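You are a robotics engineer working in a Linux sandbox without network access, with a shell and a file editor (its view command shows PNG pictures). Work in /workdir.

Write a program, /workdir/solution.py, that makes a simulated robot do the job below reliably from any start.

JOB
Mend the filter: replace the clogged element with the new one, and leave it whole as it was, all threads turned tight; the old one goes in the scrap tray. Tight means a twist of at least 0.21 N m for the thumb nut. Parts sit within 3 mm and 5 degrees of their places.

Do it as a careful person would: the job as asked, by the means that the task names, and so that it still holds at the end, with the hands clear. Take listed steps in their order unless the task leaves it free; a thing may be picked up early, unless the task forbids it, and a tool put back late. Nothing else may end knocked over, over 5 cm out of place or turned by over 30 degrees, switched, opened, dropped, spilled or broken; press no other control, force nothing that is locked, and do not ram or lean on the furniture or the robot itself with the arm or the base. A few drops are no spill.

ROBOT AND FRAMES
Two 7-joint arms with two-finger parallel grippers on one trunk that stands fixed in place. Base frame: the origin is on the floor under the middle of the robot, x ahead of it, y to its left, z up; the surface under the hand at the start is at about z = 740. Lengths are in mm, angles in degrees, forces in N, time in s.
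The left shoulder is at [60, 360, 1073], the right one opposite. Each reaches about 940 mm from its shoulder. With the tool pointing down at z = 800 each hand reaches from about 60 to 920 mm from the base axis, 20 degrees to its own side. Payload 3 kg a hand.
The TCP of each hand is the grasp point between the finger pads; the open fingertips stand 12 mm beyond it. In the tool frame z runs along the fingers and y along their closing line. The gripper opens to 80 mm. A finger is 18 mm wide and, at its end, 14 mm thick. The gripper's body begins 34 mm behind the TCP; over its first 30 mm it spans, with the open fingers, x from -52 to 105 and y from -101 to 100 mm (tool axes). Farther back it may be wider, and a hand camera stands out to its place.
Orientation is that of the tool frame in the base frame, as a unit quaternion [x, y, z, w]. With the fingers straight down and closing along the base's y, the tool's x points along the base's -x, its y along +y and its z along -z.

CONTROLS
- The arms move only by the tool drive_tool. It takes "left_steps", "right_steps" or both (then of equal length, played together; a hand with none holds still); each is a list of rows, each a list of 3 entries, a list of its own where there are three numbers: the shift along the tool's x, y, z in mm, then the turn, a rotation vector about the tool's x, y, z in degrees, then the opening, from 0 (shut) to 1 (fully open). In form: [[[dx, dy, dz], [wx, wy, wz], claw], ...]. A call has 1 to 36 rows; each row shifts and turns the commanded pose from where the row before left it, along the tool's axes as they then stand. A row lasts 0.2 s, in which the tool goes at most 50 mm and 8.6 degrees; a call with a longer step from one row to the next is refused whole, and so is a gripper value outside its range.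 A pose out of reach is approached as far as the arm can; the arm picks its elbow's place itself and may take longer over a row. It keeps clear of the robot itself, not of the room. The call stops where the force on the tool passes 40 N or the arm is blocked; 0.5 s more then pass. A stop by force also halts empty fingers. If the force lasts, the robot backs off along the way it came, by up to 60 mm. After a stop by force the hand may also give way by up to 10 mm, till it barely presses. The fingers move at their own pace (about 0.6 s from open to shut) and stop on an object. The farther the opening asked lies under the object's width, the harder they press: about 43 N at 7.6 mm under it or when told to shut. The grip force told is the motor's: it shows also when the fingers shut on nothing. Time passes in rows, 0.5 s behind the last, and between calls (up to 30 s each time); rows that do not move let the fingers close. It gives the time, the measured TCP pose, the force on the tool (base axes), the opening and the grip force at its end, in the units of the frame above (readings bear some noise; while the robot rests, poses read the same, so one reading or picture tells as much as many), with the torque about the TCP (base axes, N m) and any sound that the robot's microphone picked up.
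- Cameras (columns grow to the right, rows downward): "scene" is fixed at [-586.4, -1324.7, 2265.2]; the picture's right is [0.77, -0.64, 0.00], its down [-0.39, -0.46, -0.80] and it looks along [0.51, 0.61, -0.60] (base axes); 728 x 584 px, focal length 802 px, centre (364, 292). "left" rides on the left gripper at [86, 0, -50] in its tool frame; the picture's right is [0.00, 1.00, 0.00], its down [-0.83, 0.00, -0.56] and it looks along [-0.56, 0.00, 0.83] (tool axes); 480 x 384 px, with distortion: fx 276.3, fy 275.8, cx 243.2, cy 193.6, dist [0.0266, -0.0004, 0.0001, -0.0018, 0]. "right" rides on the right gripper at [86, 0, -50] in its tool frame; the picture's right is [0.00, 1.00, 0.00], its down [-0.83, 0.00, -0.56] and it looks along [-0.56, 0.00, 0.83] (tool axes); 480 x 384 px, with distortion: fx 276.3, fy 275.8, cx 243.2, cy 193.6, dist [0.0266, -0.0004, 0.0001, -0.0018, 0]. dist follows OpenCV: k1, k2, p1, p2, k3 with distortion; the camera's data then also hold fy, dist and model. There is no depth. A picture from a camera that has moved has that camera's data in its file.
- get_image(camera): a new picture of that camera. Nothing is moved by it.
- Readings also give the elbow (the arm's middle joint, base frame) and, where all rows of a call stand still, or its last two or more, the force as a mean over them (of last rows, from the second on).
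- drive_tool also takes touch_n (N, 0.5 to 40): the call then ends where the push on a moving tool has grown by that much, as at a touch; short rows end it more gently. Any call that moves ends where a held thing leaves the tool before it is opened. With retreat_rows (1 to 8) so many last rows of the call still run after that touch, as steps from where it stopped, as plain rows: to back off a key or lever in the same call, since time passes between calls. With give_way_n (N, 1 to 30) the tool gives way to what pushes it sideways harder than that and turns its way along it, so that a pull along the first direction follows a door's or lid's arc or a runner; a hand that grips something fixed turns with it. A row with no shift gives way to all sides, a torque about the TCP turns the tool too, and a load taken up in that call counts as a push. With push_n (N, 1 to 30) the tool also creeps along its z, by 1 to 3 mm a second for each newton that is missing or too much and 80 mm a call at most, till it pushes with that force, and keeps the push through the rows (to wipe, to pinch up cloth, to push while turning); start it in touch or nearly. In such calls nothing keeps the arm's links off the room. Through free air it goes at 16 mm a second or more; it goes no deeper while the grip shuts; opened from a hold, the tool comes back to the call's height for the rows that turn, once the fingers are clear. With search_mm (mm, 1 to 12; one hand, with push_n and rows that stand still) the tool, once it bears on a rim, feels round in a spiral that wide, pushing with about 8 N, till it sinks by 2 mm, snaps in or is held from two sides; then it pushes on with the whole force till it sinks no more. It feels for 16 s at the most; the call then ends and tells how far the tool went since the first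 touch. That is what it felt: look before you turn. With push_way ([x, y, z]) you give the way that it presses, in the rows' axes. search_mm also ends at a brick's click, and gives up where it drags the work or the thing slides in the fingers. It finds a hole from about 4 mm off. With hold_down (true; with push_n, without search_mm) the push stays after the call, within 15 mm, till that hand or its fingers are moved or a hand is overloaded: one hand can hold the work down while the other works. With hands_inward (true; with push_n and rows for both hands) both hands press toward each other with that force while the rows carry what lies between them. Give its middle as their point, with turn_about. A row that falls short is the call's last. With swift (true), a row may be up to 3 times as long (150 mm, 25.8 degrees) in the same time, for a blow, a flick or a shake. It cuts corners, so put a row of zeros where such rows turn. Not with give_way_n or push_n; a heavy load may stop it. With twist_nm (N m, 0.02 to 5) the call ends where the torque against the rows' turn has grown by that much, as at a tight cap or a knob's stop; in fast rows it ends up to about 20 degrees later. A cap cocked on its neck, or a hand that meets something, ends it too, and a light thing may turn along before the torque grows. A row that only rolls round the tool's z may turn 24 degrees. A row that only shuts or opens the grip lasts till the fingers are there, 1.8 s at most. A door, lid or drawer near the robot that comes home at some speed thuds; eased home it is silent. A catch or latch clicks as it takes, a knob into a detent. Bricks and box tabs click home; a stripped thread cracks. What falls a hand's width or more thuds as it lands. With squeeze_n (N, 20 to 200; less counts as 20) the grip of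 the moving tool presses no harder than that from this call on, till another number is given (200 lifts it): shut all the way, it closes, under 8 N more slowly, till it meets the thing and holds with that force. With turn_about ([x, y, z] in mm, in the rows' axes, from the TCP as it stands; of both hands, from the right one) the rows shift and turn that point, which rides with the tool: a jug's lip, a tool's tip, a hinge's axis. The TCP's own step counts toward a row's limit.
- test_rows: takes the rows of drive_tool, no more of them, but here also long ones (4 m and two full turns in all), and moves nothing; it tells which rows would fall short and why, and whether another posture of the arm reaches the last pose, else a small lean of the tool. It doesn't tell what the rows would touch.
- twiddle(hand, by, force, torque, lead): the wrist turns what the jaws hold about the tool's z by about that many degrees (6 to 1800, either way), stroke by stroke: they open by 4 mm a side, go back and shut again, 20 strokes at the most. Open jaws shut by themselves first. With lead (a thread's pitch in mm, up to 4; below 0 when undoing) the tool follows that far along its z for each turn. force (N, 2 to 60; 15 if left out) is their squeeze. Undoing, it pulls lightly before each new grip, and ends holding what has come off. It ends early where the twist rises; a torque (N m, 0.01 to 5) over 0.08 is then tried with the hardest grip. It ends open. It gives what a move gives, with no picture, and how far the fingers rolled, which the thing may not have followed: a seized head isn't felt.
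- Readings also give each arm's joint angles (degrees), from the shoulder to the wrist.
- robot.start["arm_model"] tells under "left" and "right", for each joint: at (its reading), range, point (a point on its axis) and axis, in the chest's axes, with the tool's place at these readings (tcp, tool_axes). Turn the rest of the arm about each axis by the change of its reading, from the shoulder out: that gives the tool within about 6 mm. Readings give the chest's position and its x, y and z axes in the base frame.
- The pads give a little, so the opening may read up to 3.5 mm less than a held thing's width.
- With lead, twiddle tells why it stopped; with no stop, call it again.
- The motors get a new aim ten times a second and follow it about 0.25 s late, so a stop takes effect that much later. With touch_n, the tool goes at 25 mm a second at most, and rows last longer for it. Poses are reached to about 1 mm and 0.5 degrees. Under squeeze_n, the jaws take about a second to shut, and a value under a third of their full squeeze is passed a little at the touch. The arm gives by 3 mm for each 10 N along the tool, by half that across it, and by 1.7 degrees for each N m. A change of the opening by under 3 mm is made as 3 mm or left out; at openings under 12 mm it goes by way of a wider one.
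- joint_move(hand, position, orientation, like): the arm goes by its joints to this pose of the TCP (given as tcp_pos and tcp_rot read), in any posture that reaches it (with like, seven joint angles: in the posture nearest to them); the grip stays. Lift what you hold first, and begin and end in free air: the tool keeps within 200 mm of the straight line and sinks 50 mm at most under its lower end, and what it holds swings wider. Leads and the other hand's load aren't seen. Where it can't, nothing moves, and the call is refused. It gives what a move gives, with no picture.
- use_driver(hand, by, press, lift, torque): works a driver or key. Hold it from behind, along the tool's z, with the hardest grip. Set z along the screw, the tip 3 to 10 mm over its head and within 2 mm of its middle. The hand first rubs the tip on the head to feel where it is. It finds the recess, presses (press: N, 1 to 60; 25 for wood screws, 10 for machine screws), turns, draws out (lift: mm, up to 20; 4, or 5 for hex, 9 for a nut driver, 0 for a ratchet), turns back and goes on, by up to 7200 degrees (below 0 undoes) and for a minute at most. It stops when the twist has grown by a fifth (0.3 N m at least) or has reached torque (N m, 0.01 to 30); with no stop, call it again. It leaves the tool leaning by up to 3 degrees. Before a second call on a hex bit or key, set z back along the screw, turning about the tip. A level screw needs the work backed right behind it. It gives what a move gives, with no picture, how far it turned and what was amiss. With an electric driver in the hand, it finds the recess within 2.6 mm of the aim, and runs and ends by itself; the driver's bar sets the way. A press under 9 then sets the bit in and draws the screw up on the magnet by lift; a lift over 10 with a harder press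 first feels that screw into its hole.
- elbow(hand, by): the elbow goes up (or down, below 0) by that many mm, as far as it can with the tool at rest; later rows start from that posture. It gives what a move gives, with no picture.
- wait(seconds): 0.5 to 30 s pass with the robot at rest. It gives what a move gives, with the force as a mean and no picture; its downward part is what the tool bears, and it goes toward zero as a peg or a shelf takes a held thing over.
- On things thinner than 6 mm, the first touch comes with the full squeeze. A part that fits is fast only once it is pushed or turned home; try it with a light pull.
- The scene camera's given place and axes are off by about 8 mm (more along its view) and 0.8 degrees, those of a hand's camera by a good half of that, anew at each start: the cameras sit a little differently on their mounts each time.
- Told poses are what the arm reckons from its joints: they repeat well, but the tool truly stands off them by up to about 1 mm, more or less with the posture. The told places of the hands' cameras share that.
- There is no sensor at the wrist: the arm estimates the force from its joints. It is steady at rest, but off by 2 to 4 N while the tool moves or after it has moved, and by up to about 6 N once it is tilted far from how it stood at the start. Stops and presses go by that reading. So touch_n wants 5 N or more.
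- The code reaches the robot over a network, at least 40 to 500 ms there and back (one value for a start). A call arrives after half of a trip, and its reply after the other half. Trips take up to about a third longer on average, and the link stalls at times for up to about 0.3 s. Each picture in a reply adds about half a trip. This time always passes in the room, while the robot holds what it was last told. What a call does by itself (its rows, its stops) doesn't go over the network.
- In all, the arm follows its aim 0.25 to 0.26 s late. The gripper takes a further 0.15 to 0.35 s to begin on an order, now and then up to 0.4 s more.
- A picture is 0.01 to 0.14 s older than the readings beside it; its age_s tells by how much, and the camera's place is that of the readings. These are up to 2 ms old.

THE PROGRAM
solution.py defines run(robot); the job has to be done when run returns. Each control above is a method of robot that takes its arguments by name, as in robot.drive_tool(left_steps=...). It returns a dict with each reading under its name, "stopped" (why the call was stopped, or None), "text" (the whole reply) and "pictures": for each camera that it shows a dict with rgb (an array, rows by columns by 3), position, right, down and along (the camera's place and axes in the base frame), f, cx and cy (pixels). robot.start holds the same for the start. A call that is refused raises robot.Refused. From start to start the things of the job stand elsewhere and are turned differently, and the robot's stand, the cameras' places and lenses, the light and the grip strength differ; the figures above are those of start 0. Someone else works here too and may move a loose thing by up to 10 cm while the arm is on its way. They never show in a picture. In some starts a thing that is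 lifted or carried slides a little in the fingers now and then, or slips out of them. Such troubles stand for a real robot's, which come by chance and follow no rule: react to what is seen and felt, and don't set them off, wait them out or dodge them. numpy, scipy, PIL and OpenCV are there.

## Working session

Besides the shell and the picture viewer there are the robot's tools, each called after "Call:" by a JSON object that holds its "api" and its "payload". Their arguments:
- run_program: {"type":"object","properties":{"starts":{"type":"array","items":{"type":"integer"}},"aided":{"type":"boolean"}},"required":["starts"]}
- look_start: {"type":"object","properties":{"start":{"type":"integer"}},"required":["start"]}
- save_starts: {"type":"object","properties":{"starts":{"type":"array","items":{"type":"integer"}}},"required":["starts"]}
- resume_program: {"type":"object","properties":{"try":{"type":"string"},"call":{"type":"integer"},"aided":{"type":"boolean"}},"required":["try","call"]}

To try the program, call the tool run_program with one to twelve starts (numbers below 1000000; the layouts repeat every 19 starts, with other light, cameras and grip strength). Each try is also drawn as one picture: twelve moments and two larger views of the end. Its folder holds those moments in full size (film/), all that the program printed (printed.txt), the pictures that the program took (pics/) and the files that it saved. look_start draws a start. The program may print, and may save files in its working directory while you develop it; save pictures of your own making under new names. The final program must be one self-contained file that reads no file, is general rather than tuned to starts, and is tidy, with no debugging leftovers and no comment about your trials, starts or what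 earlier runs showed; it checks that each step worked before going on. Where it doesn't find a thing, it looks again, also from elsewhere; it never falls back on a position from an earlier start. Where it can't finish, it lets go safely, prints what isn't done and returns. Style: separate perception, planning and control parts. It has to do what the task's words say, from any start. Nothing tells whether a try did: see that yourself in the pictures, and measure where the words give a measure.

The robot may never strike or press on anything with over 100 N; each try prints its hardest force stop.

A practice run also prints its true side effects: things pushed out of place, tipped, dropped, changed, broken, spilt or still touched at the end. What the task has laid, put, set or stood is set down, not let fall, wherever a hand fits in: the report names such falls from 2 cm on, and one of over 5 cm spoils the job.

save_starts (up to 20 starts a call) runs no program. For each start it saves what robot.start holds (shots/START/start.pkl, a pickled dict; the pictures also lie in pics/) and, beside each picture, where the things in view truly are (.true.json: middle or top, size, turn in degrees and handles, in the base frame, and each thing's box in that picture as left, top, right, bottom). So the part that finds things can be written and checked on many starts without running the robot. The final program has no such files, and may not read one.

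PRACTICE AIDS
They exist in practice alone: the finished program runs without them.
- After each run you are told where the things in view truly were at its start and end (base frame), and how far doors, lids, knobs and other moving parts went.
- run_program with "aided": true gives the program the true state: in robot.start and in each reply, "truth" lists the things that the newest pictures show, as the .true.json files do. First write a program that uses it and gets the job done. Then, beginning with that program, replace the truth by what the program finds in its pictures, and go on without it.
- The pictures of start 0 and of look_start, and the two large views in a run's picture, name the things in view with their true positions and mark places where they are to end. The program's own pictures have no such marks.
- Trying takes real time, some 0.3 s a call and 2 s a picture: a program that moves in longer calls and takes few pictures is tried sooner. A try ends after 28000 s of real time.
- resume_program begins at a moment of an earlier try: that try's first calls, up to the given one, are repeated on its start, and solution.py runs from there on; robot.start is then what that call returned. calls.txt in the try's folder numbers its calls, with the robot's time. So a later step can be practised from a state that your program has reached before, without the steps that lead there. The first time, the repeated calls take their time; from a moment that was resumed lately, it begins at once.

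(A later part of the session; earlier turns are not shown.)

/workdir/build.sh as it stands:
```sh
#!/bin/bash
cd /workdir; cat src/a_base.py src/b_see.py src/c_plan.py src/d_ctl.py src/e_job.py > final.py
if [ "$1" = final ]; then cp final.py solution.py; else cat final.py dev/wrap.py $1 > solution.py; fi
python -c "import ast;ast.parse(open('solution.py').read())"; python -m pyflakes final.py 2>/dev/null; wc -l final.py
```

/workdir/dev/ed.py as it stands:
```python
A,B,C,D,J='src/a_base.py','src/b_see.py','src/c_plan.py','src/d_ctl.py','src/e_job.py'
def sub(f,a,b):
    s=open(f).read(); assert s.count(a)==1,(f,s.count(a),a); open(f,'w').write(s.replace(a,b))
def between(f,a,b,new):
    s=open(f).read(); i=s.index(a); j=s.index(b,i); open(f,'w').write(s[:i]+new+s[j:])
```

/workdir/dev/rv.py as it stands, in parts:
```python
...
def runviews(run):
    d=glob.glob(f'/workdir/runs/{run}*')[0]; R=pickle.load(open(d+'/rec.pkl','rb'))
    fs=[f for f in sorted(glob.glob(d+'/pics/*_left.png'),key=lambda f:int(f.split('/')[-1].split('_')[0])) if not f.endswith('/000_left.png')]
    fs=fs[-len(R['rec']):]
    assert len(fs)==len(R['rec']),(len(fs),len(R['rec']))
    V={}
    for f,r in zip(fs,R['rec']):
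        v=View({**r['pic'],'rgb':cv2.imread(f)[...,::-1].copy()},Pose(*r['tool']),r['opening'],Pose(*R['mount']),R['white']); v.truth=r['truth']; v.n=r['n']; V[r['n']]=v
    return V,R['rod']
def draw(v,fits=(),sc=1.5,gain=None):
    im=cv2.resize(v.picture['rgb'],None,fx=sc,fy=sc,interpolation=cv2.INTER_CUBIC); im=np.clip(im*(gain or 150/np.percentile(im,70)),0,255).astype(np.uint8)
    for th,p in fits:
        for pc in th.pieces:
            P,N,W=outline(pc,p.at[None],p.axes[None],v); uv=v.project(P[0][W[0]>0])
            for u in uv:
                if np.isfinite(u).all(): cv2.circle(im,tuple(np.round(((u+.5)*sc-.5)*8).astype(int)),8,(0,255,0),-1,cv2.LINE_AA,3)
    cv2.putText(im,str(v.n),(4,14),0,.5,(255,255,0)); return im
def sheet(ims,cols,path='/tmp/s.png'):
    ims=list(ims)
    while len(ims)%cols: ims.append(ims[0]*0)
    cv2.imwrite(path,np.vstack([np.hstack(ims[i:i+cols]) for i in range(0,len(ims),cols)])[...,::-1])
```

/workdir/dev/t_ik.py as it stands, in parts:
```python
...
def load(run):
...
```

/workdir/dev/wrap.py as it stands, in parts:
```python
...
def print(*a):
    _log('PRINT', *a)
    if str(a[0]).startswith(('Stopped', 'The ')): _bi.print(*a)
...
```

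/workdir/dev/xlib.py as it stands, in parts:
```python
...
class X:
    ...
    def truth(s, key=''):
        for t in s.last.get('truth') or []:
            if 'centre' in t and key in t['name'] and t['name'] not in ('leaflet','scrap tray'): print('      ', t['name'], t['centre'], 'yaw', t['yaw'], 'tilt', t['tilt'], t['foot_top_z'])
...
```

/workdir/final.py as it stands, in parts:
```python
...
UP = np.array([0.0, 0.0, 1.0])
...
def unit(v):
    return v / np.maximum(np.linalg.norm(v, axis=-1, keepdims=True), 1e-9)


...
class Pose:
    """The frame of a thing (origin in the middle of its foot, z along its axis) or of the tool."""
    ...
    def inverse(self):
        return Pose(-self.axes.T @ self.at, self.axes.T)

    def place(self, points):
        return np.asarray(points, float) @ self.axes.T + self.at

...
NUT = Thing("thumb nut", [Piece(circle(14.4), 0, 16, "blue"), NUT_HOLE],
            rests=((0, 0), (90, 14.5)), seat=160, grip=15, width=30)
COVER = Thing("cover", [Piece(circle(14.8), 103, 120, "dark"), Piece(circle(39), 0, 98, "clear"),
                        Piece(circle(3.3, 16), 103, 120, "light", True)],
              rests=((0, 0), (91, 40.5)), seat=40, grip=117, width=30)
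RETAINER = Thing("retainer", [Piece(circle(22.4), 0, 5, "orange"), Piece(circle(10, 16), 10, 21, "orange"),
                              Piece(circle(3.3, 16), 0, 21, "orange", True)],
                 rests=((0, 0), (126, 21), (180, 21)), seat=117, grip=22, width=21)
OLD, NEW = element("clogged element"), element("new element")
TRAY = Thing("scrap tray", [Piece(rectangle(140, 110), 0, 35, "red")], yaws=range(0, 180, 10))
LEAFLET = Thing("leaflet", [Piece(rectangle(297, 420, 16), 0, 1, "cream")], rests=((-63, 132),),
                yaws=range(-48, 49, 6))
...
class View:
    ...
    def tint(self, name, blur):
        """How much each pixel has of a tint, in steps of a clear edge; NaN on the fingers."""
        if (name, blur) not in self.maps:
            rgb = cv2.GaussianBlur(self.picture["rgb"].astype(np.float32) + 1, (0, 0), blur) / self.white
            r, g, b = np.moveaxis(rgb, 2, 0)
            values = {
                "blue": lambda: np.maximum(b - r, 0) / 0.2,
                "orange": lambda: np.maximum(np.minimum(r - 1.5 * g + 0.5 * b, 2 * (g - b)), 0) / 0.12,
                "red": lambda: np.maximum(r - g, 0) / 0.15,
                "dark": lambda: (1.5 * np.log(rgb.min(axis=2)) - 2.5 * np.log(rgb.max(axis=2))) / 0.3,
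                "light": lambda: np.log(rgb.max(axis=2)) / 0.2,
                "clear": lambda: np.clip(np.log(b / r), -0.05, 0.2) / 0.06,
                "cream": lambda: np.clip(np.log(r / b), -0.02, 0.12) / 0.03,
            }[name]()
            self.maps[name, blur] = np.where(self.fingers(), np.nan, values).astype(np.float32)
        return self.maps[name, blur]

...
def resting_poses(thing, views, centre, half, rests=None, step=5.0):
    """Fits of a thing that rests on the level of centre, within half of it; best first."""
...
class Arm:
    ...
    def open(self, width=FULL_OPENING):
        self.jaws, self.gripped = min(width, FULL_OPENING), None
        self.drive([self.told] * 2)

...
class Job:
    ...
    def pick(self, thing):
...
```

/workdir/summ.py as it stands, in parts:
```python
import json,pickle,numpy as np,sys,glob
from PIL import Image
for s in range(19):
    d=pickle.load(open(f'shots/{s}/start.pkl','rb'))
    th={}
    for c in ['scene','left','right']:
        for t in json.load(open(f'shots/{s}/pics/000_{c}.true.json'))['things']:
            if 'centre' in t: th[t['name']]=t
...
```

View /tmp/s.png

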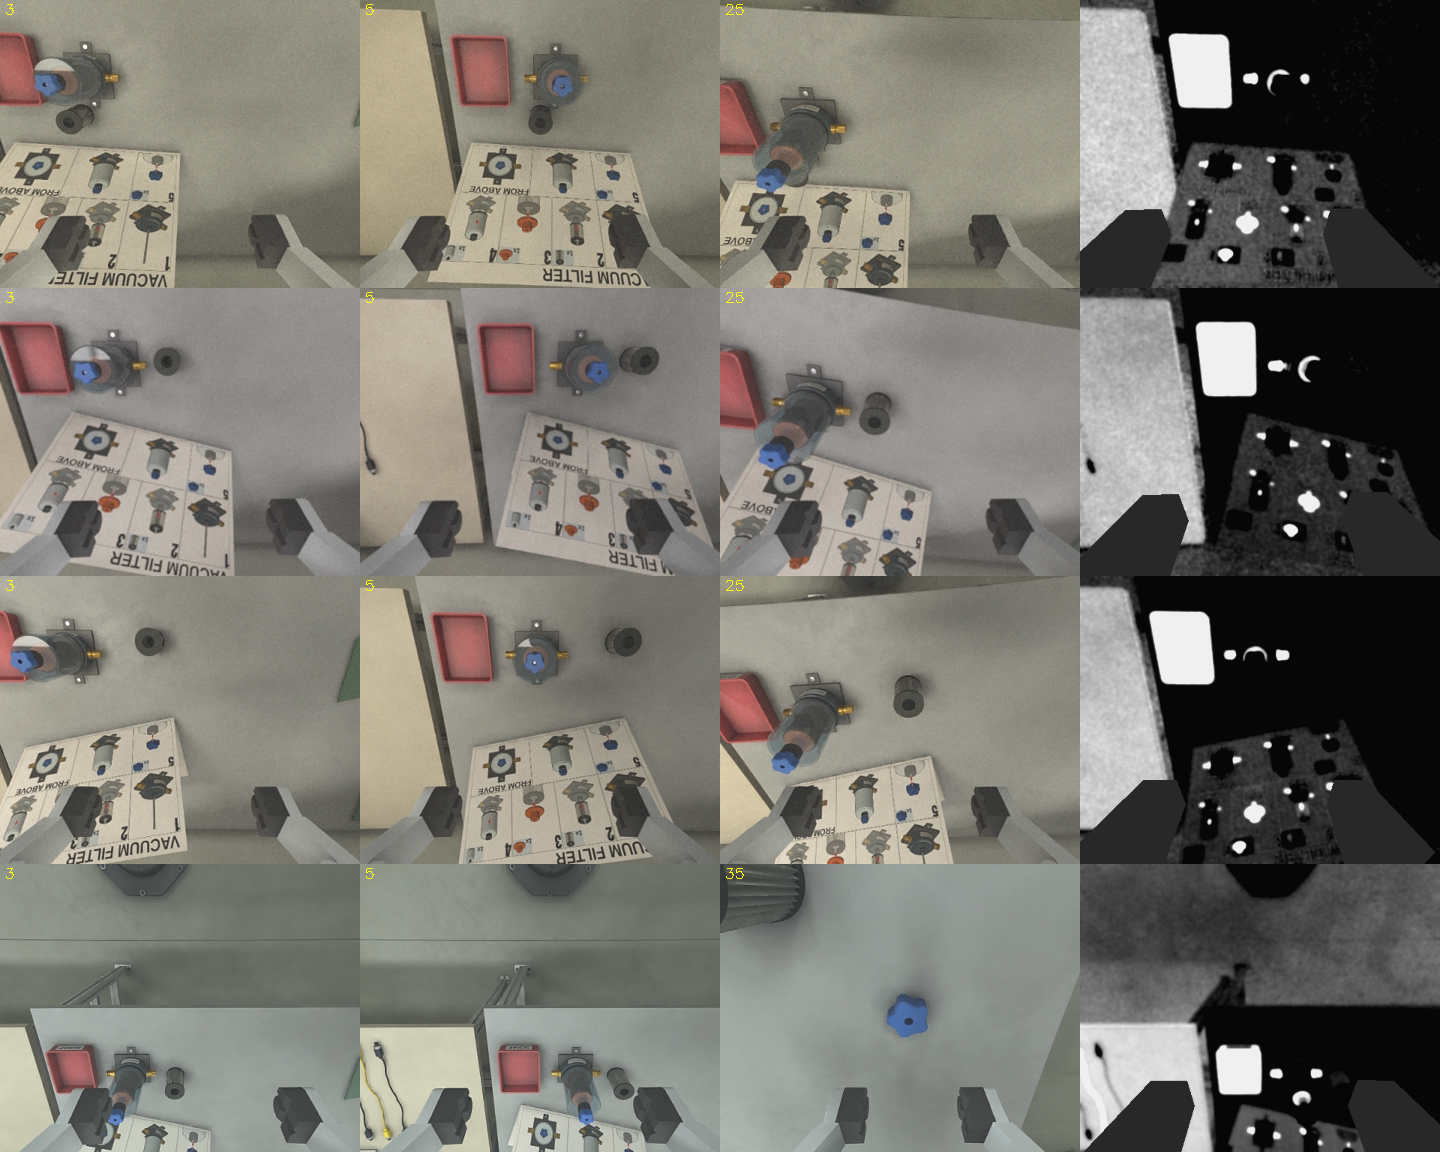

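```bash
cd /workdir; sed -n 2,8p runs/015_start1/log.txt | cut -c1-150; python - <<'EOF'
exec(open('dev/ed.py').read())
sub(B,'''"cream": lambda: np.clip(np.log(r / b), -0.02, 0.12) / 0.03,''','''"cream": lambda: np.clip(np.log(r / b), -0.02, 0.05) / 0.04 + np.maximum(np.log(g), -0.15) / 0.12,''')
EOF
./build.sh; cat > dev/t_leaf.py <<'EOF'
exec(open('dev/rv.py').read())
for d in sys.argv[1:]:
    V,rod=runviews(d); K=sorted(V); 
    far=[V[n] for n in K if V[n].tool.at[2]>1070 and abs(V[n].opening-80)<1 and n<34]; vs=far[:2]+[v for v in far if v.n>18 and abs(v.tool.at[2]-1078.5)<2][:1]
    T=[v.truth['leaflet'] for v in V.values() if 'leaflet' in v.truth][0]; t=time.time()
    fs=resting_poses(LEAFLET,vs,rod+[280,0,0],(220,300),step=16)
    ft=resting_poses(TRAY,vs,rod,(300,350),step=10)
    print(d,[v.n for v in vs],[(round(f.score,2),(f.at-T['centre']+29.5*unit(f.axes[:,0]*[1,1,0])).round()[:2].tolist(),round(np.degrees(np.arctan2(f.axes[1,0],f.axes[0,0]))-T['yaw']-90)) for f in fs[:3]],[(round(f.score,2),(f.at-rod-[-10,-160,0]).round()[:2].tolist()) for f in ft[:2]],'%.1f'%(time.time()-t))
EOF
python dev/t_leaf.py 015_start0 015_start11 015_start12 015_start15 015_start17 015_start2 015_start3 015_start4 015_start5 015_start8 015_start9 014_start6 015_start1/
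```

```text
  #2 t6.3 drive 6  [ 449.4  199.5 1189.4] y-0 t12 e [-0.6 -0.5 -0.6] F [-1.4 -0.4  0.7] o 80.0 j [10, -18, 9, 118, 7, 91, 18] 
  #3 look
  #4 t8.5 drive 6  [ 449.7  -39.8 1189.8] y0 t12 e [-0.3  0.2 -0.2] F [-0.9  0.6 -1.5] o 80.0 j [20, 6, 24, 93, 6, 90, 44] 
  #5 look
  #6 t10.7 drive 5  [ 418.6   50.4 1056.4] y-2 t-0 e [-0.  -0.1 -0. ] F [-0.4  1.   0.1] o 80.0 j [18, -12, 22, 134, 6, 58, 35] 
  #7 look
  #8 t12.4 drive 3  [408.1  50.5 966.4] y-2 t0 e [-0.5 -0.3 -0. ] F [-1.1  0.  -1.4] o 80.0 j [18, -6, 24, 142, 3, 44, 38] 
1274 final.py
015_start0 [3, 5, 25] [(0.91, [9.0, 1.0], 0), (0.5, [-7.0, -210.0], -2), (0.17, [101.0, -129.0], 40)] [(0.63, [1.0, -1.0]), (0.36, [-17.0, -17.0])] 1.1
015_start11 [3, 5, 25] [(0.78, [10.0, -5.0], 1), (0.51, [-6.0, -78.0], 0), (0.29, [97.0, 26.0], -36)] [(0.71, [0.0, -3.0]), (0.39, [17.0, -18.0])] 1.2
015_start12 [3, 5, 19] [(0.57, [39.0, 116.0], 0), (0.54, [-15.0, -73.0], -1), (0.37, [117.0, -63.0], 68)] [(0.64, [1.0, -1.0]), (0.49, [18.0, -1.0])] 0.7
015_start15 [3, 5, 25] [(0.9, [9.0, 2.0], 0), (0.32, [128.0, -107.0], 39), (0.26, [38.0, 3.0], -10)] [(0.6, [2.0, -1.0]), (0.32, [18.0, -39.0])] 1.1
015_start17 [3, 5, 25] [(0.71, [7.0, 3.0], 1), (0.54, [23.0, -107.0], 1), (0.24, [106.0, -141.0], 29)] [(0.64, [3.0, -2.0]), (0.36, [-12.0, -39.0])] 1.0
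015_start2 [3, 5, 25] [(0.97, [6.0, 2.0], 0), (0.54, [49.0, -205.0], 0), (0.23, [129.0, -106.0], 39)] [(0.74, [2.0, 1.0]), (0.38, [15.0, -13.0])] 1.0
015_start3 [3, 5, 25] [(0.98, [8.0, 1.0], 0), (0.54, [8.0, 122.0], 1), (0.39, [10.0, -210.0], 0)] [(0.67, [2.0, -2.0]), (0.41, [18.0, -16.0])] 1.1
015_start4 [3, 5, 25] [(0.94, [6.0, -1.0], 0), (0.45, [28.0, -75.0], 0), (0.4, [65.0, -202.0], 0)] [(0.7, [-2.0, -2.0]), (0.28, [-19.0, -28.0])] 1.2
015_start5 [3, 5, 25] [(0.6, [9.0, 0.0], 0), (0.42, [12.0, -212.0], -2), (0.37, [103.0, -137.0], 36)] [(0.52, [4.0, -3.0]), (0.32, [19.0, -43.0])] 1.1
015_start8 [3, 5, 29] [(0.95, [9.0, 4.0], 1), (0.58, [-15.0, 121.0], 0), (0.31, [110.0, 126.0], -64)] [(0.63, [4.0, -2.0]), (0.48, [16.0, -2.0])] 0.9
015_start9 [3, 5, 25] [(0.76, [8.0, 1.0], 0), (0.32, [19.0, -209.0], -3), (0.22, [119.0, -128.0], 38)] [(0.57, [2.0, -2.0]), (0.4, [1.0, -24.0])] 1.0
014_start6 [3, 5, 25] [(0.99, [7.0, 1.0], 0), (0.7, [14.0, -111.0], 0), (0.59, [21.0, -209.0], -1)] [(0.7, [3.0, -1.0]), (0.43, [18.0, -16.0])] 1.1Traceback (most recent call last):
  File "/workdir/dev/t_leaf.py", line 3, in <module>
    V,rod=runviews(d); K=sorted(V);
          ~~~~~~~~^^^
  File "<string>", line 5, in runviews
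NotADirectoryError: [Errno 20] Not a directory: '/workdir/runs/015_start1/log.txt/rec.pkl'
```

```bash
cd /workdir; python - <<'EOF'
exec(open('dev/ed.py').read())
between('dev/rv.py',"    fs=fs[-len","    V={}","""    import json
    P=np.array([json.load(open(f[:-3]+'json'))['position'] for f in fs]); pick=[]; i=0
    for r in R['rec']:
        while np.linalg.norm(P[i]-r['pic']['position'])>0.3: i+=1
        pick.append(fs[i]); i+=1
    fs=pick
""")
sub('dev/rv.py',"glob.glob(f'/workdir/runs/{run}*')[0]","f'/workdir/runs/{run}'")
exec(open('dev/rv.py').read())
ims=[]
for s in (12,0,1):
    V,rod=runviews(f'015_start{s}'); K=sorted(V)
    vs=[V[3],V[5],V[19 if s==12 else 25]]
    fs=resting_poses(LEAFLET,vs,rod+[280,0,0],(220,300),step=16); print([(f.at,f.score) for f in fs])
    ims+=[draw(v,[(LEAFLET,fs[0])],1) for v in vs]
sheet(ims,3)
EOF
```

```text
[(array([1058.4,  186.2,  883.1]), 0.5704318664055386), (array([1004.4,   -2.5,  883. ]), 0.5396820563237796), (array([1146.5,  -24.2,  883. ]), 0.3726729817650217)]
[(array([661.7,  -7.2, 882.6]), 0.906534040065915), (array([ 645.7, -217. ,  882.5]), 0.49539396715734396), (array([ 759.3, -156.6,  882.4]), 0.1729919376646591)]
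[(array([643.2,  64.9, 883.2]), 0.8539767329299149), (array([ 593.6, -141.9,  882.3]), 0.5079403747692974), (array([739. , 111.2, 882.1]), 0.23002588354715583)]
```

View /tmp/s.png

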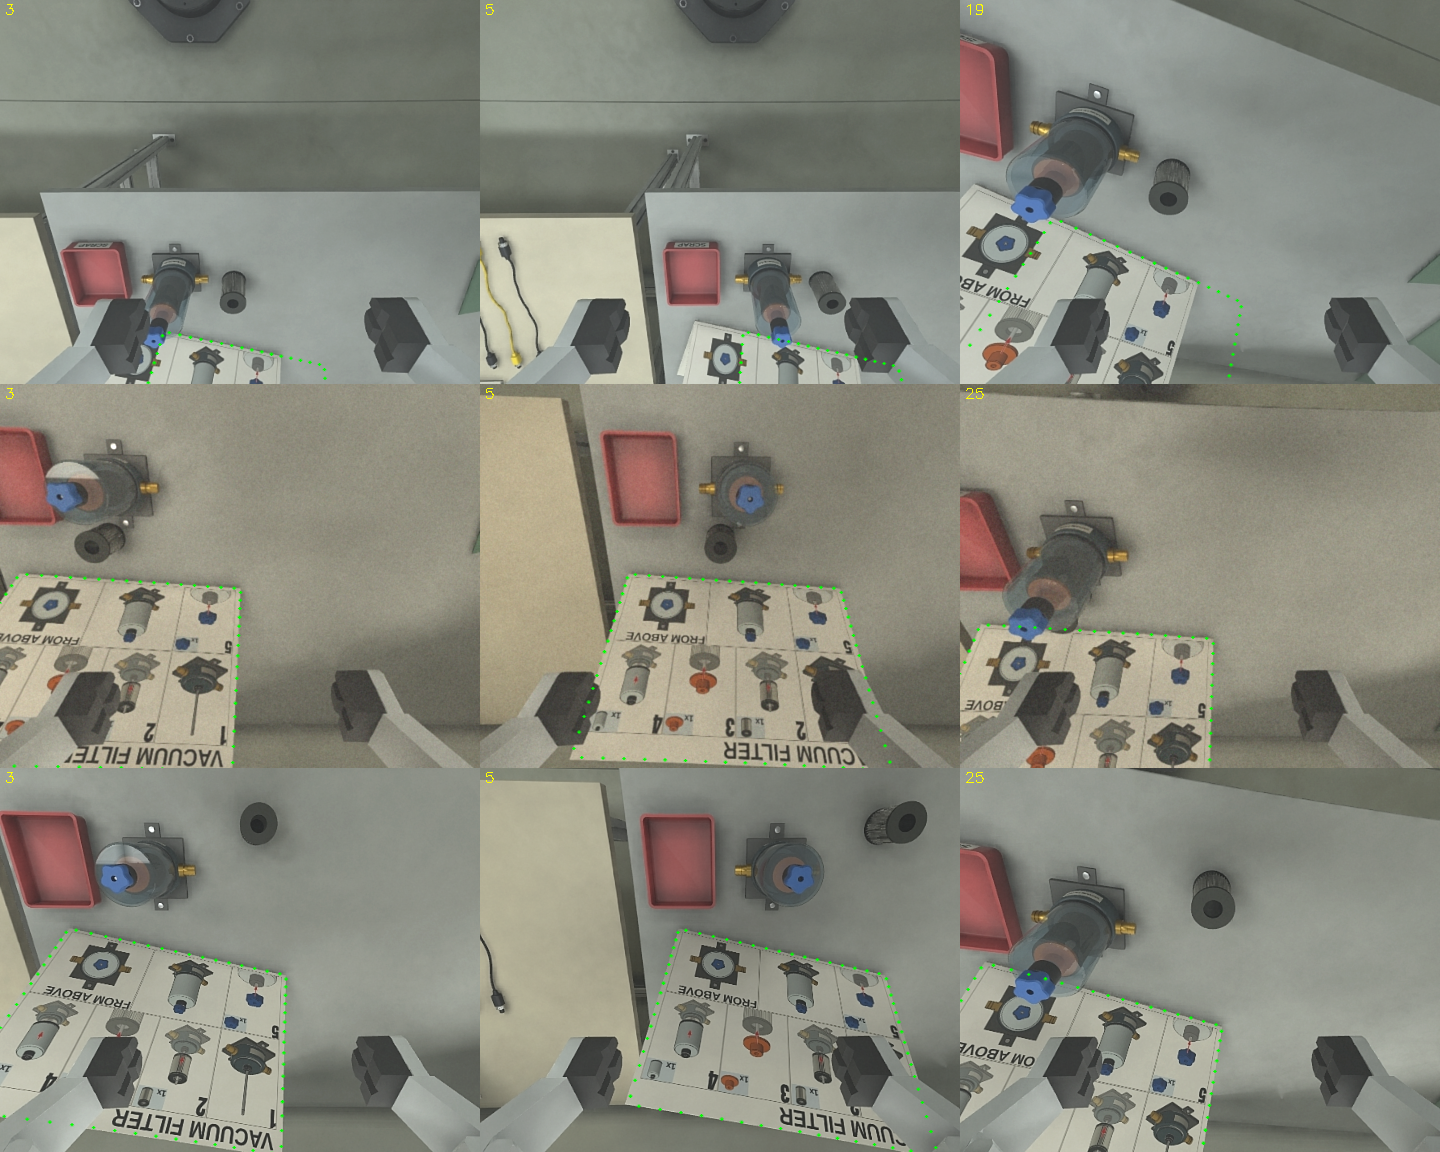

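```bash
cd /workdir; sed -n '/PUT_ON_ROD thumb nut/,$p' runs/015_start3/log.txt | sed -E 's/ e \[[^]]*\]//; s/ j \[[^]]*\]//' | cut -c1-200 | head -50; grep -h -B1 "inhand thumb nut d \[[^]]*[1-9]" runs/015_start1/log.txt runs/015_start4/log.txt runs/015_start12/log.txt | cut -c1-100;  grep -h "inhand" runs/015*/log.txt | grep -v "tilt [01]$" | cut -c1-150
```

```text
PUT_ON_ROD thumb nut
  #142 t435.9 drive 10  [459.8   0.6 967.3] y-22 t-0 F [0.6 0.  0.3] o 30.2 
  #143 look
  inhand thumb nut d [ 23.7   0.  -15.6] tilt -0.2->-30.4 0.70 ERR [-18.4   8.1  15. ] tilt 0
  #144 t437.9 drive 4  [479.4  -7.3 947.9] y-22 t-30 F [ 2.4 -0.5  0.8] o 30.2 
  #145 t439.7 drive 5 {'touch_n': 7.0} [480.6  -7.9 925.7] y-22 t-31 F [ 5.8 -3.   4.5] o 30.2 
  #146 t443.1 drive 15 {'push_n': 5, 'twist_nm': 0.5} [469.9 -21.4 924. ] y-118 t-32 F [ 0.3 -3.4  0.8] o 30.2 stopped in row 13 the torque grew by the amount asked
  #147 t444.2 drive 2 {'touch_n': 6} [469.9 -20.8 930.5] y-118 t-31 F [2.1 0.2 0.8] o 30.2 
PRINT thumb nut: its thread hasn't caught
  #148 t445.6 drive 3  [469.7 -20.6 965.7] y-118 t-32 F [ 1.1 -0.5 -0.6] o 30.2 
PUT_ON_ROD thumb nut
  #149 t447.3 drive 4  [459.2 -19.  962.6] y-92 t-31 F [-0.4 -1.5  0. ] o 30.2 
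  #150 look
  inhand thumb nut d [0. 0. 0.] tilt -30.4->-30.4 0.54 ERR [ 2.  25.3  2.4] tilt 31
  #151 t448.7 drive 1  [459.1 -20.1 948.3] y-92 t-31 F [ 0.4 -1.4 -0.5] o 30.2 
  #152 t450.8 drive 6 {'touch_n': 7.0} [459.2 -19.9 927.6] y-92 t-30 F [-0.9 -2.4  1.6] o 30.2 stopped in row 6 TOUCH
  #153 t454.2 drive 16 {'push_n': 5, 'twist_nm': 0.5} [450.7 -21.9 925.5] y178 t-31 F [-2.8  4.8 -1.5] o 30.2 stopped in row 14 the torque grew by the amount asked
  #154 t455.4 drive 2 {'touch_n': 6} [452.  -21.9 932.3] y178 t-31 F [-0.9  1.6 -1.8] o 30.2 
PRINT thumb nut: its thread hasn't caught
  #155 t456.8 drive 3  [451.6 -22.  965.3] y178 t-31 F [ 1.3 -2.2 -2.8] o 30.2 
PUT_ON_BENCH thumb nut
PRINT Stopped: there is no room to set the thumb nut down. Not done: thumb nut on the filter, thumb nut tight.
LEAVE
PUT_ON_BENCH thumb nut
  #156 t459.8 drive 36 {'touch_n': 7.0} [451.2 -21.9 927. ] y178 t-31 F [-1.4  0.6 -0.3] o 30.2 stopped in row 10 TOUCH
  #157 t461.1 drive 2  [451.2 -22.  927.1] y178 t-31 F [-0.9  0.   0.1] o 44.2  heard: thud
  #158 t462.7 drive 4  [ 451.7  -20.7 1071.2] y178 t-31 F [ 0.6 -0.6 -1.5] o 44.2 
  #72 look
  inhand thumb nut d [ 24.4  -0.  -19.3] tilt -0.1->-30.8 0.57 ERR [-17.1 -11.3  17.5] tilt 0
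--
  #36 look
  inhand thumb nut d [-5.9  0.2 11.6] tilt -0.0->4.9 0.55 ERR [ 3.  -4.2 -3.5] tilt 1
--
  #30 look
  inhand thumb nut d [0.7 0.  2. ] tilt 0.0->4.6 0.49 ERR [ 0.1 -2.2  1.7] tilt 1
  inhand thumb nut d [0. 0. 0.] tilt -30.4->-30.4 0.54 ERR [ 2.  25.3  2.4] tilt 31
```

```bash
cd /workdir; cat > dev/hands.py <<'EOF'
exec(open('/workdir/dev/rv.py').read())
import re
TH={t.name:t for t in (NUT,COVER,RETAINER,OLD,NEW)}; NM={'cover':'filter cover','retainer':'element retainer'}
def hand_cases(pattern):
    for d in sorted(glob.glob('/workdir/runs/'+pattern)):
        d=d.split('/')[-1]; V,rod=runviews(d); L=open(f'/workdir/runs/{d}/log.txt').read()
        for n,name,tilt in re.findall(r'#(\d+) look\n  inhand (.*?) d \[.*?tilt (\S+)->',L):
            v=V[int(n)]; th=TH[name]; t=v.truth.get(NM.get(name,name))
            if not t or t['tilt']>2 or v.opening<10: continue
            true=v.tool.inverse()@Pose(np.array(t['centre'])-UP*th.height/2)
            yield d,v,th,true
EOF
python - <<'EOF'
exec(open('dev/hands.py').read())
C=list(hand_cases('01[45]*')); print(len(C))
for th in (NUT,RETAINER,COVER,OLD,NEW):
    print(th.name,' '.join('%s:%.0f,%.0f'%(d[9:],*( (true.place(UP*th.grip))[[0,2]])) for d,v,t,true in C if t is th))
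N=[c for c in C if c[2] is NUT]
sel=[c for c in N if (c[0],c[1].n) in (('015_start3',143),('015_start1',72),('015_start4',36),('015_start12',30))]+N[:2]+[c for c in C if c[2] is RETAINER][2:5]
sheet([draw(v,[(th,v.tool@true)],2)[400:,240:720] for d,v,th,true in sel],3)
EOF
```

```text
95
thumb nut 6:0,1 0:0,0 1:-0,0 1:1,0 11:1,0 12:-0,3 12:-0,1 15:1,1 15:-0,0 17:-0,0 17:-1,1 2:-1,3 2:1,-0 3:1,2 3:-0,1 4:-0,8 4:-2,1 5:-0,2 5:1,2 9:0,2 9:-2,-0
retainer 6:0,2 6:-1,-1 0:1,4 0:0,0 1:0,1 1:-1,-0 11:-0,1 12:1,2 12:1,1 15:-0,2 15:0,0 17:-0,3 17:-0,2 2:0,1 2:-1,1 3:1,3 3:-0,4 4:1,2 4:1,-0 5:0,1 5:1,2 8:0,2 9:-0,2 9:1,-0
cover 6:-1,1 6:-0,2 0:-0,-1 1:0,-0 1:-2,-1 11:-0,1 12:1,0 12:-1,1 15:-1,0 15:1,1 17:-0,-0 17:-2,1 2:1,-1 2:2,1 3:-1,2 3:-0,1 4:1,-0 4:-0,1 5:0,1 8:-0,1 9:0,-2 9:-2,2
clogged element 6:0,2 0:-2,2 1:-2,3 11:-2,4 12:-4,2 15:-2,4 15:-0,1 17:-3,3 2:-2,5 3:-3,3 4:-3,2 5:-1,5 8:-2,4 9:-2,3
new element 6:-3,2 6:-4,2 0:-2,2 1:-3,2 11:-2,2 12:-3,2 15:-4,1 17:-2,4 2:1,4 2:-2,3 3:-3,4 4:-2,2 5:-3,4 9:-1,4
```

View /tmp/s.png

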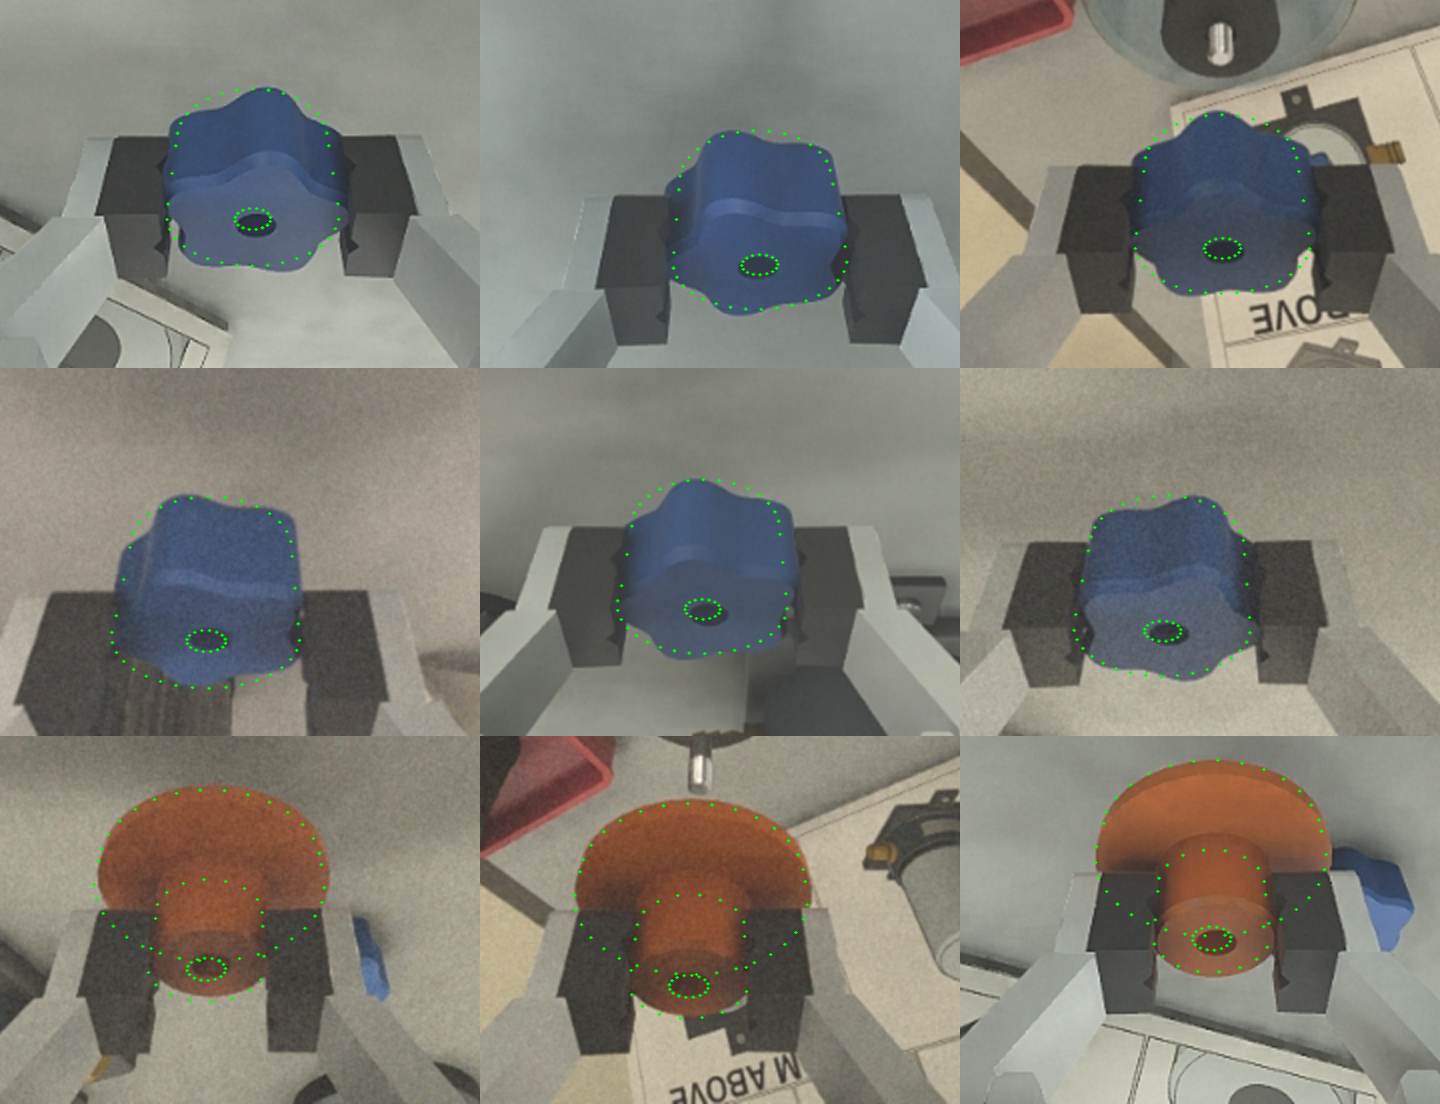

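```bash
cd /workdir; for s in 0 5 8 11 15 17; do echo "== $s"; grep -B3 "slipped" runs/015_start$s/log.txt | grep -v "^--" | sed -E 's/ e \[[^]]*\]//; s/ j \[[^]]*\]//; s/ F \[[^]]*\]//' | cut -c1-150; grep -A30 slipped runs/015_start$s/log.txt | grep -m2 "believe.*True" | cut -c1-110; done
```

```text
== 0
  #126 t416.0 drive 2  [549.8 121.  907.6] y-43 t0 o 29.3 
PUT_ON_ROD cover
  #127 t417.7 drive 10  [ 550.   122.  1019.1] y-43 t-0 o 0.0 stopped in row 4 the held thing left the tool
PRINT cover: it slipped out of the fingers
  believe cover True [130.9 201.6  40.6] lean 91 0.56 ERR [-0.5  0.6 -1. ] tilt 90 [(0.56, 91), (0.56, 91), (0
== 5
  #47 t253.7 drive 11  [ 461.  -100.2 1068.4] y-52 t0 o 29.3 
PUT_ON_BENCH cover
  #48 t257.0 drive 12  [440.3 138.4 903. ] y-61 t0 o 21.3 
PRINT cover: it slipped out of the fingers
  believe cover True [-19.6 238.4   0. ] lean 0 0.69 ERR [ 0.4 -1.2  1.1] tilt 0 [(0.69, 0), (0.69, 0), (0.63,
  believe retainer True [ -0.1  -0.  116.8] lean 0 0.65 ERR [-0.1 -0.6  1.4] tilt 0 [(0.65, 0), (0.64, 0), (0.
== 8
  #38 t262.3 drive 2  [710.4   1.3 967.5] y81 t0 o 29.7 
PUT_ON_BENCH thumb nut
  #39 t265.9 drive 18  [649.5 179.9 928.1] y-20 t-0 o 19.9 stopped in row 14 the held thing left the tool heard: thud
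PRINT thumb nut: it slipped out of the fingers
  #96 t352.3 drive 2  [739.8 142.8 848.5] y-133 t45 o 53.2 
PUT_ON_ROD new element
  #97 t355.0 drive 9  [ 710.8    5.8 1008.4] y-130 t45 o 0.0 stopped in row 9 the held thing left the tool heard: thud
PRINT new element: it slipped out of the fingers
  believe thumb nut True [-57.8 176.4  -0. ] lean 0 0.72 ERR [0.7 0.5 1.3] tilt 0 [(0.72, 0), (0.68, 5), (0.68
  believe cover True [-0.   0.1 39.7] lean 0 0.93 ERR [0.5 0.2 1. ] tilt 0 [(0.93, 0), (0.93, 0), (0.2, 0)]
== 11
  #68 t288.6 drive 6  [410.2  49.9 972.1] y-156 t0 o 19.7 
PUT_ON_BENCH retainer
  #69 t292.8 drive 16  [449.7 330.2 805.6] y-63 t-0 o 0.0 stopped in row 16 the held thing left the tool
PRINT retainer: it slipped out of the fingers
  #83 t316.6 drive 10 {'touch_n': 10} [410.6  49.1 855.7] y25 t45 o 79.6 
  #84 t318.2 drive 2  [410.5  49.2 855.8] y25 t45 o 53.3 
  #85 t320.3 drive 11  [410.2  50.2 922.4] y26 t45 o 5.7 stopped in row 5 the held thing left the tool
PRINT clogged element: it slipped out of the fingers
  #145 t430.0 drive 2  [530.2 249.8 906.6] y-58 t0 o 28.8 
PUT_ON_ROD cover
  #146 t431.4 drive 11  [ 530.4  249.5 1019. ] y-58 t0 o 0.0 stopped in row 4 the held thing left the tool
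PRINT cover: it slipped out of the fingers
  believe retainer True [ 38.7 279.2   0. ] lean 0 0.71 ERR [-0.5 -1.   1.2] tilt 0 [(0.71, 0), (0.66, 1), (0.
  believe clogged element True [ 0.8 -0.4 47. ] lean 0 0.69 ERR [ 0.6 -0.6  0.7] tilt 0 [(0.69, 0)]
== 15
  #110 t375.0 drive 2  [428.7 228.2 848.4] y75 t45 o 52.5 
PUT_IN_TRAY clogged element
  #111 t377.6 drive 20  [420.7 115.  998.3] y58 t45 o 0.0 stopped in row 8 the held thing left the tool heard: thud
PRINT clogged element: it slipped out of the fingers
  believe clogged element True [ 41.9 243.2  -0. ] lean 0 0.90 ERR [-0.5  0.1  0.6] tilt 0 [(0.9, 0), (0.85, 0
  believe clogged element True [ 41.8 243.1  -0. ] lean 0 0.87 ERR [-0.6 -0.1  0.6] tilt 0 [(0.87, 0)]
== 17
  #140 t431.2 drive 2  [448.6 152.2 805. ] y-31 t0 o 30.0 
PUT_ON_ROD thumb nut
  #141 t433.6 drive 10  [485.6  31.5 941.2] y-34 t0 o 0.0 stopped in row 8 the held thing left the tool heard: thud
PRINT thumb nut: it slipped out of the fingers
  believe thumb nut True [-32.3 128.9  -0. ] lean 0 0.76 ERR [-0.7  0.8  0.7] tilt 0 [(0.76, 0), (0.72, 5), (0
  believe thumb nut True [-32.7 129.4  -0. ] lean 0 0.61 ERR [-1.   1.2  0.7] tilt 0 [(0.61, 0)]
```

View /workdir/runs/015_start0/film.png

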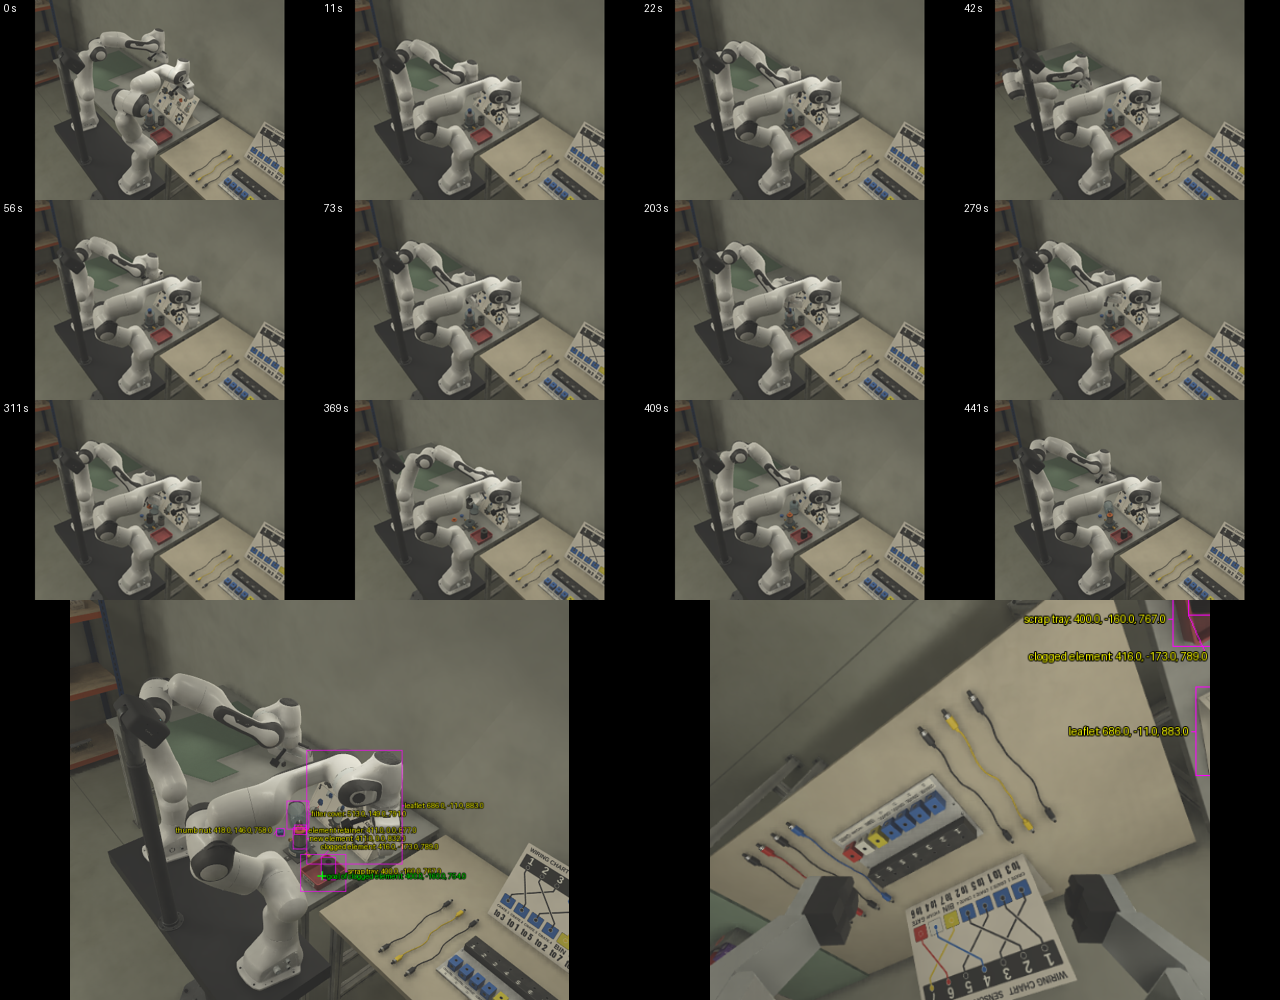

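```bash
cd /workdir; for s in 8 11; do tac runs/015_start$s/log.txt | sed '/slipped/q' | tac | grep -E "look|believe|SEARCH|INSPECT" | sed -E 's/\{.*//' | tr -d '\n' | cut -c1-1500; echo; done; python - <<'EOF'
exec(open('dev/rv.py').read())
ims=[]
for s,th,nm,ns in ((8,NEW,'new element',(101,103,105,107)),(11,COVER,'filter cover',(150,152,154,156))):
    V,rod=runviews(f'015_start{s}'); K=[n for n in sorted(V) if n>=ns[0]-1][:6]; print(K)
    ims+=[draw(V[n],[],1) for n in K]
sheet(ims,3)
EOF
```

```text
SEARCH new element  #100 look  #102 look  #104 look  #106 look  #108 look  #110 look  #112 look  #114 lookINSPECT new elementINSPECT new element  #116 look  #118 look  believe new element False [(0.15, 93), (0.13, 152), (0.13, 12), (0.13, 0)]   #120 look  #122 lookINSPECT new element  #124 look  #126 look  believe new element False [(0.78, 180), (0.78, 180), (0.78, 0), (0.4, 163)]   #128 look  #130 lookINSPECT new element  #132 look  #134 look  believe new element False [(0.08, 84), (0.08, 90), (0.07, 0), (0.06, 0)]   #136 look  #138 look  #140 look  #142 lookINSPECT new element  #146 look  #148 look  believe new element False [(0.37, 90), (0.37, 90), (0.32, 90), (0.27, 109)] INSPECT new element  #150 look  #152 look  believe new element False [(0.14, 79), (0.13, 101), (0.13, 79), (0.13, 90)] 

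SEARCH cover  #149 look  #151 lookINSPECT cover  #153 look  #155 look  believe cover False [(0.37, 91), (0.37, 91), (0.36, 90), (0.26, 59)] INSPECT cover  #157 look  #159 look  believe cover False [(0.23, 91), (0.2, 115), (0.2, 0), (0.18, 91)]   #161 look  #163 lookINSPECT cover  #165 look  #167 look  believe cover False [(0.39, 91), (0.39, 91), (0.39, 91), (0.27, 59)] INSPECT cover  #169 look  #171 look  believe cover True [ 96.9 173.5  38.7] lean 90 0.57 ERR [ 0.1 -1.3 -1.7] tilt 90 [(0.57, 90), (0.57, 90), (0.57, 90), (0.54, 87)]

[100, 102, 104, 106, 108, 110]
[149, 151, 153, 155, 157, 159]
```

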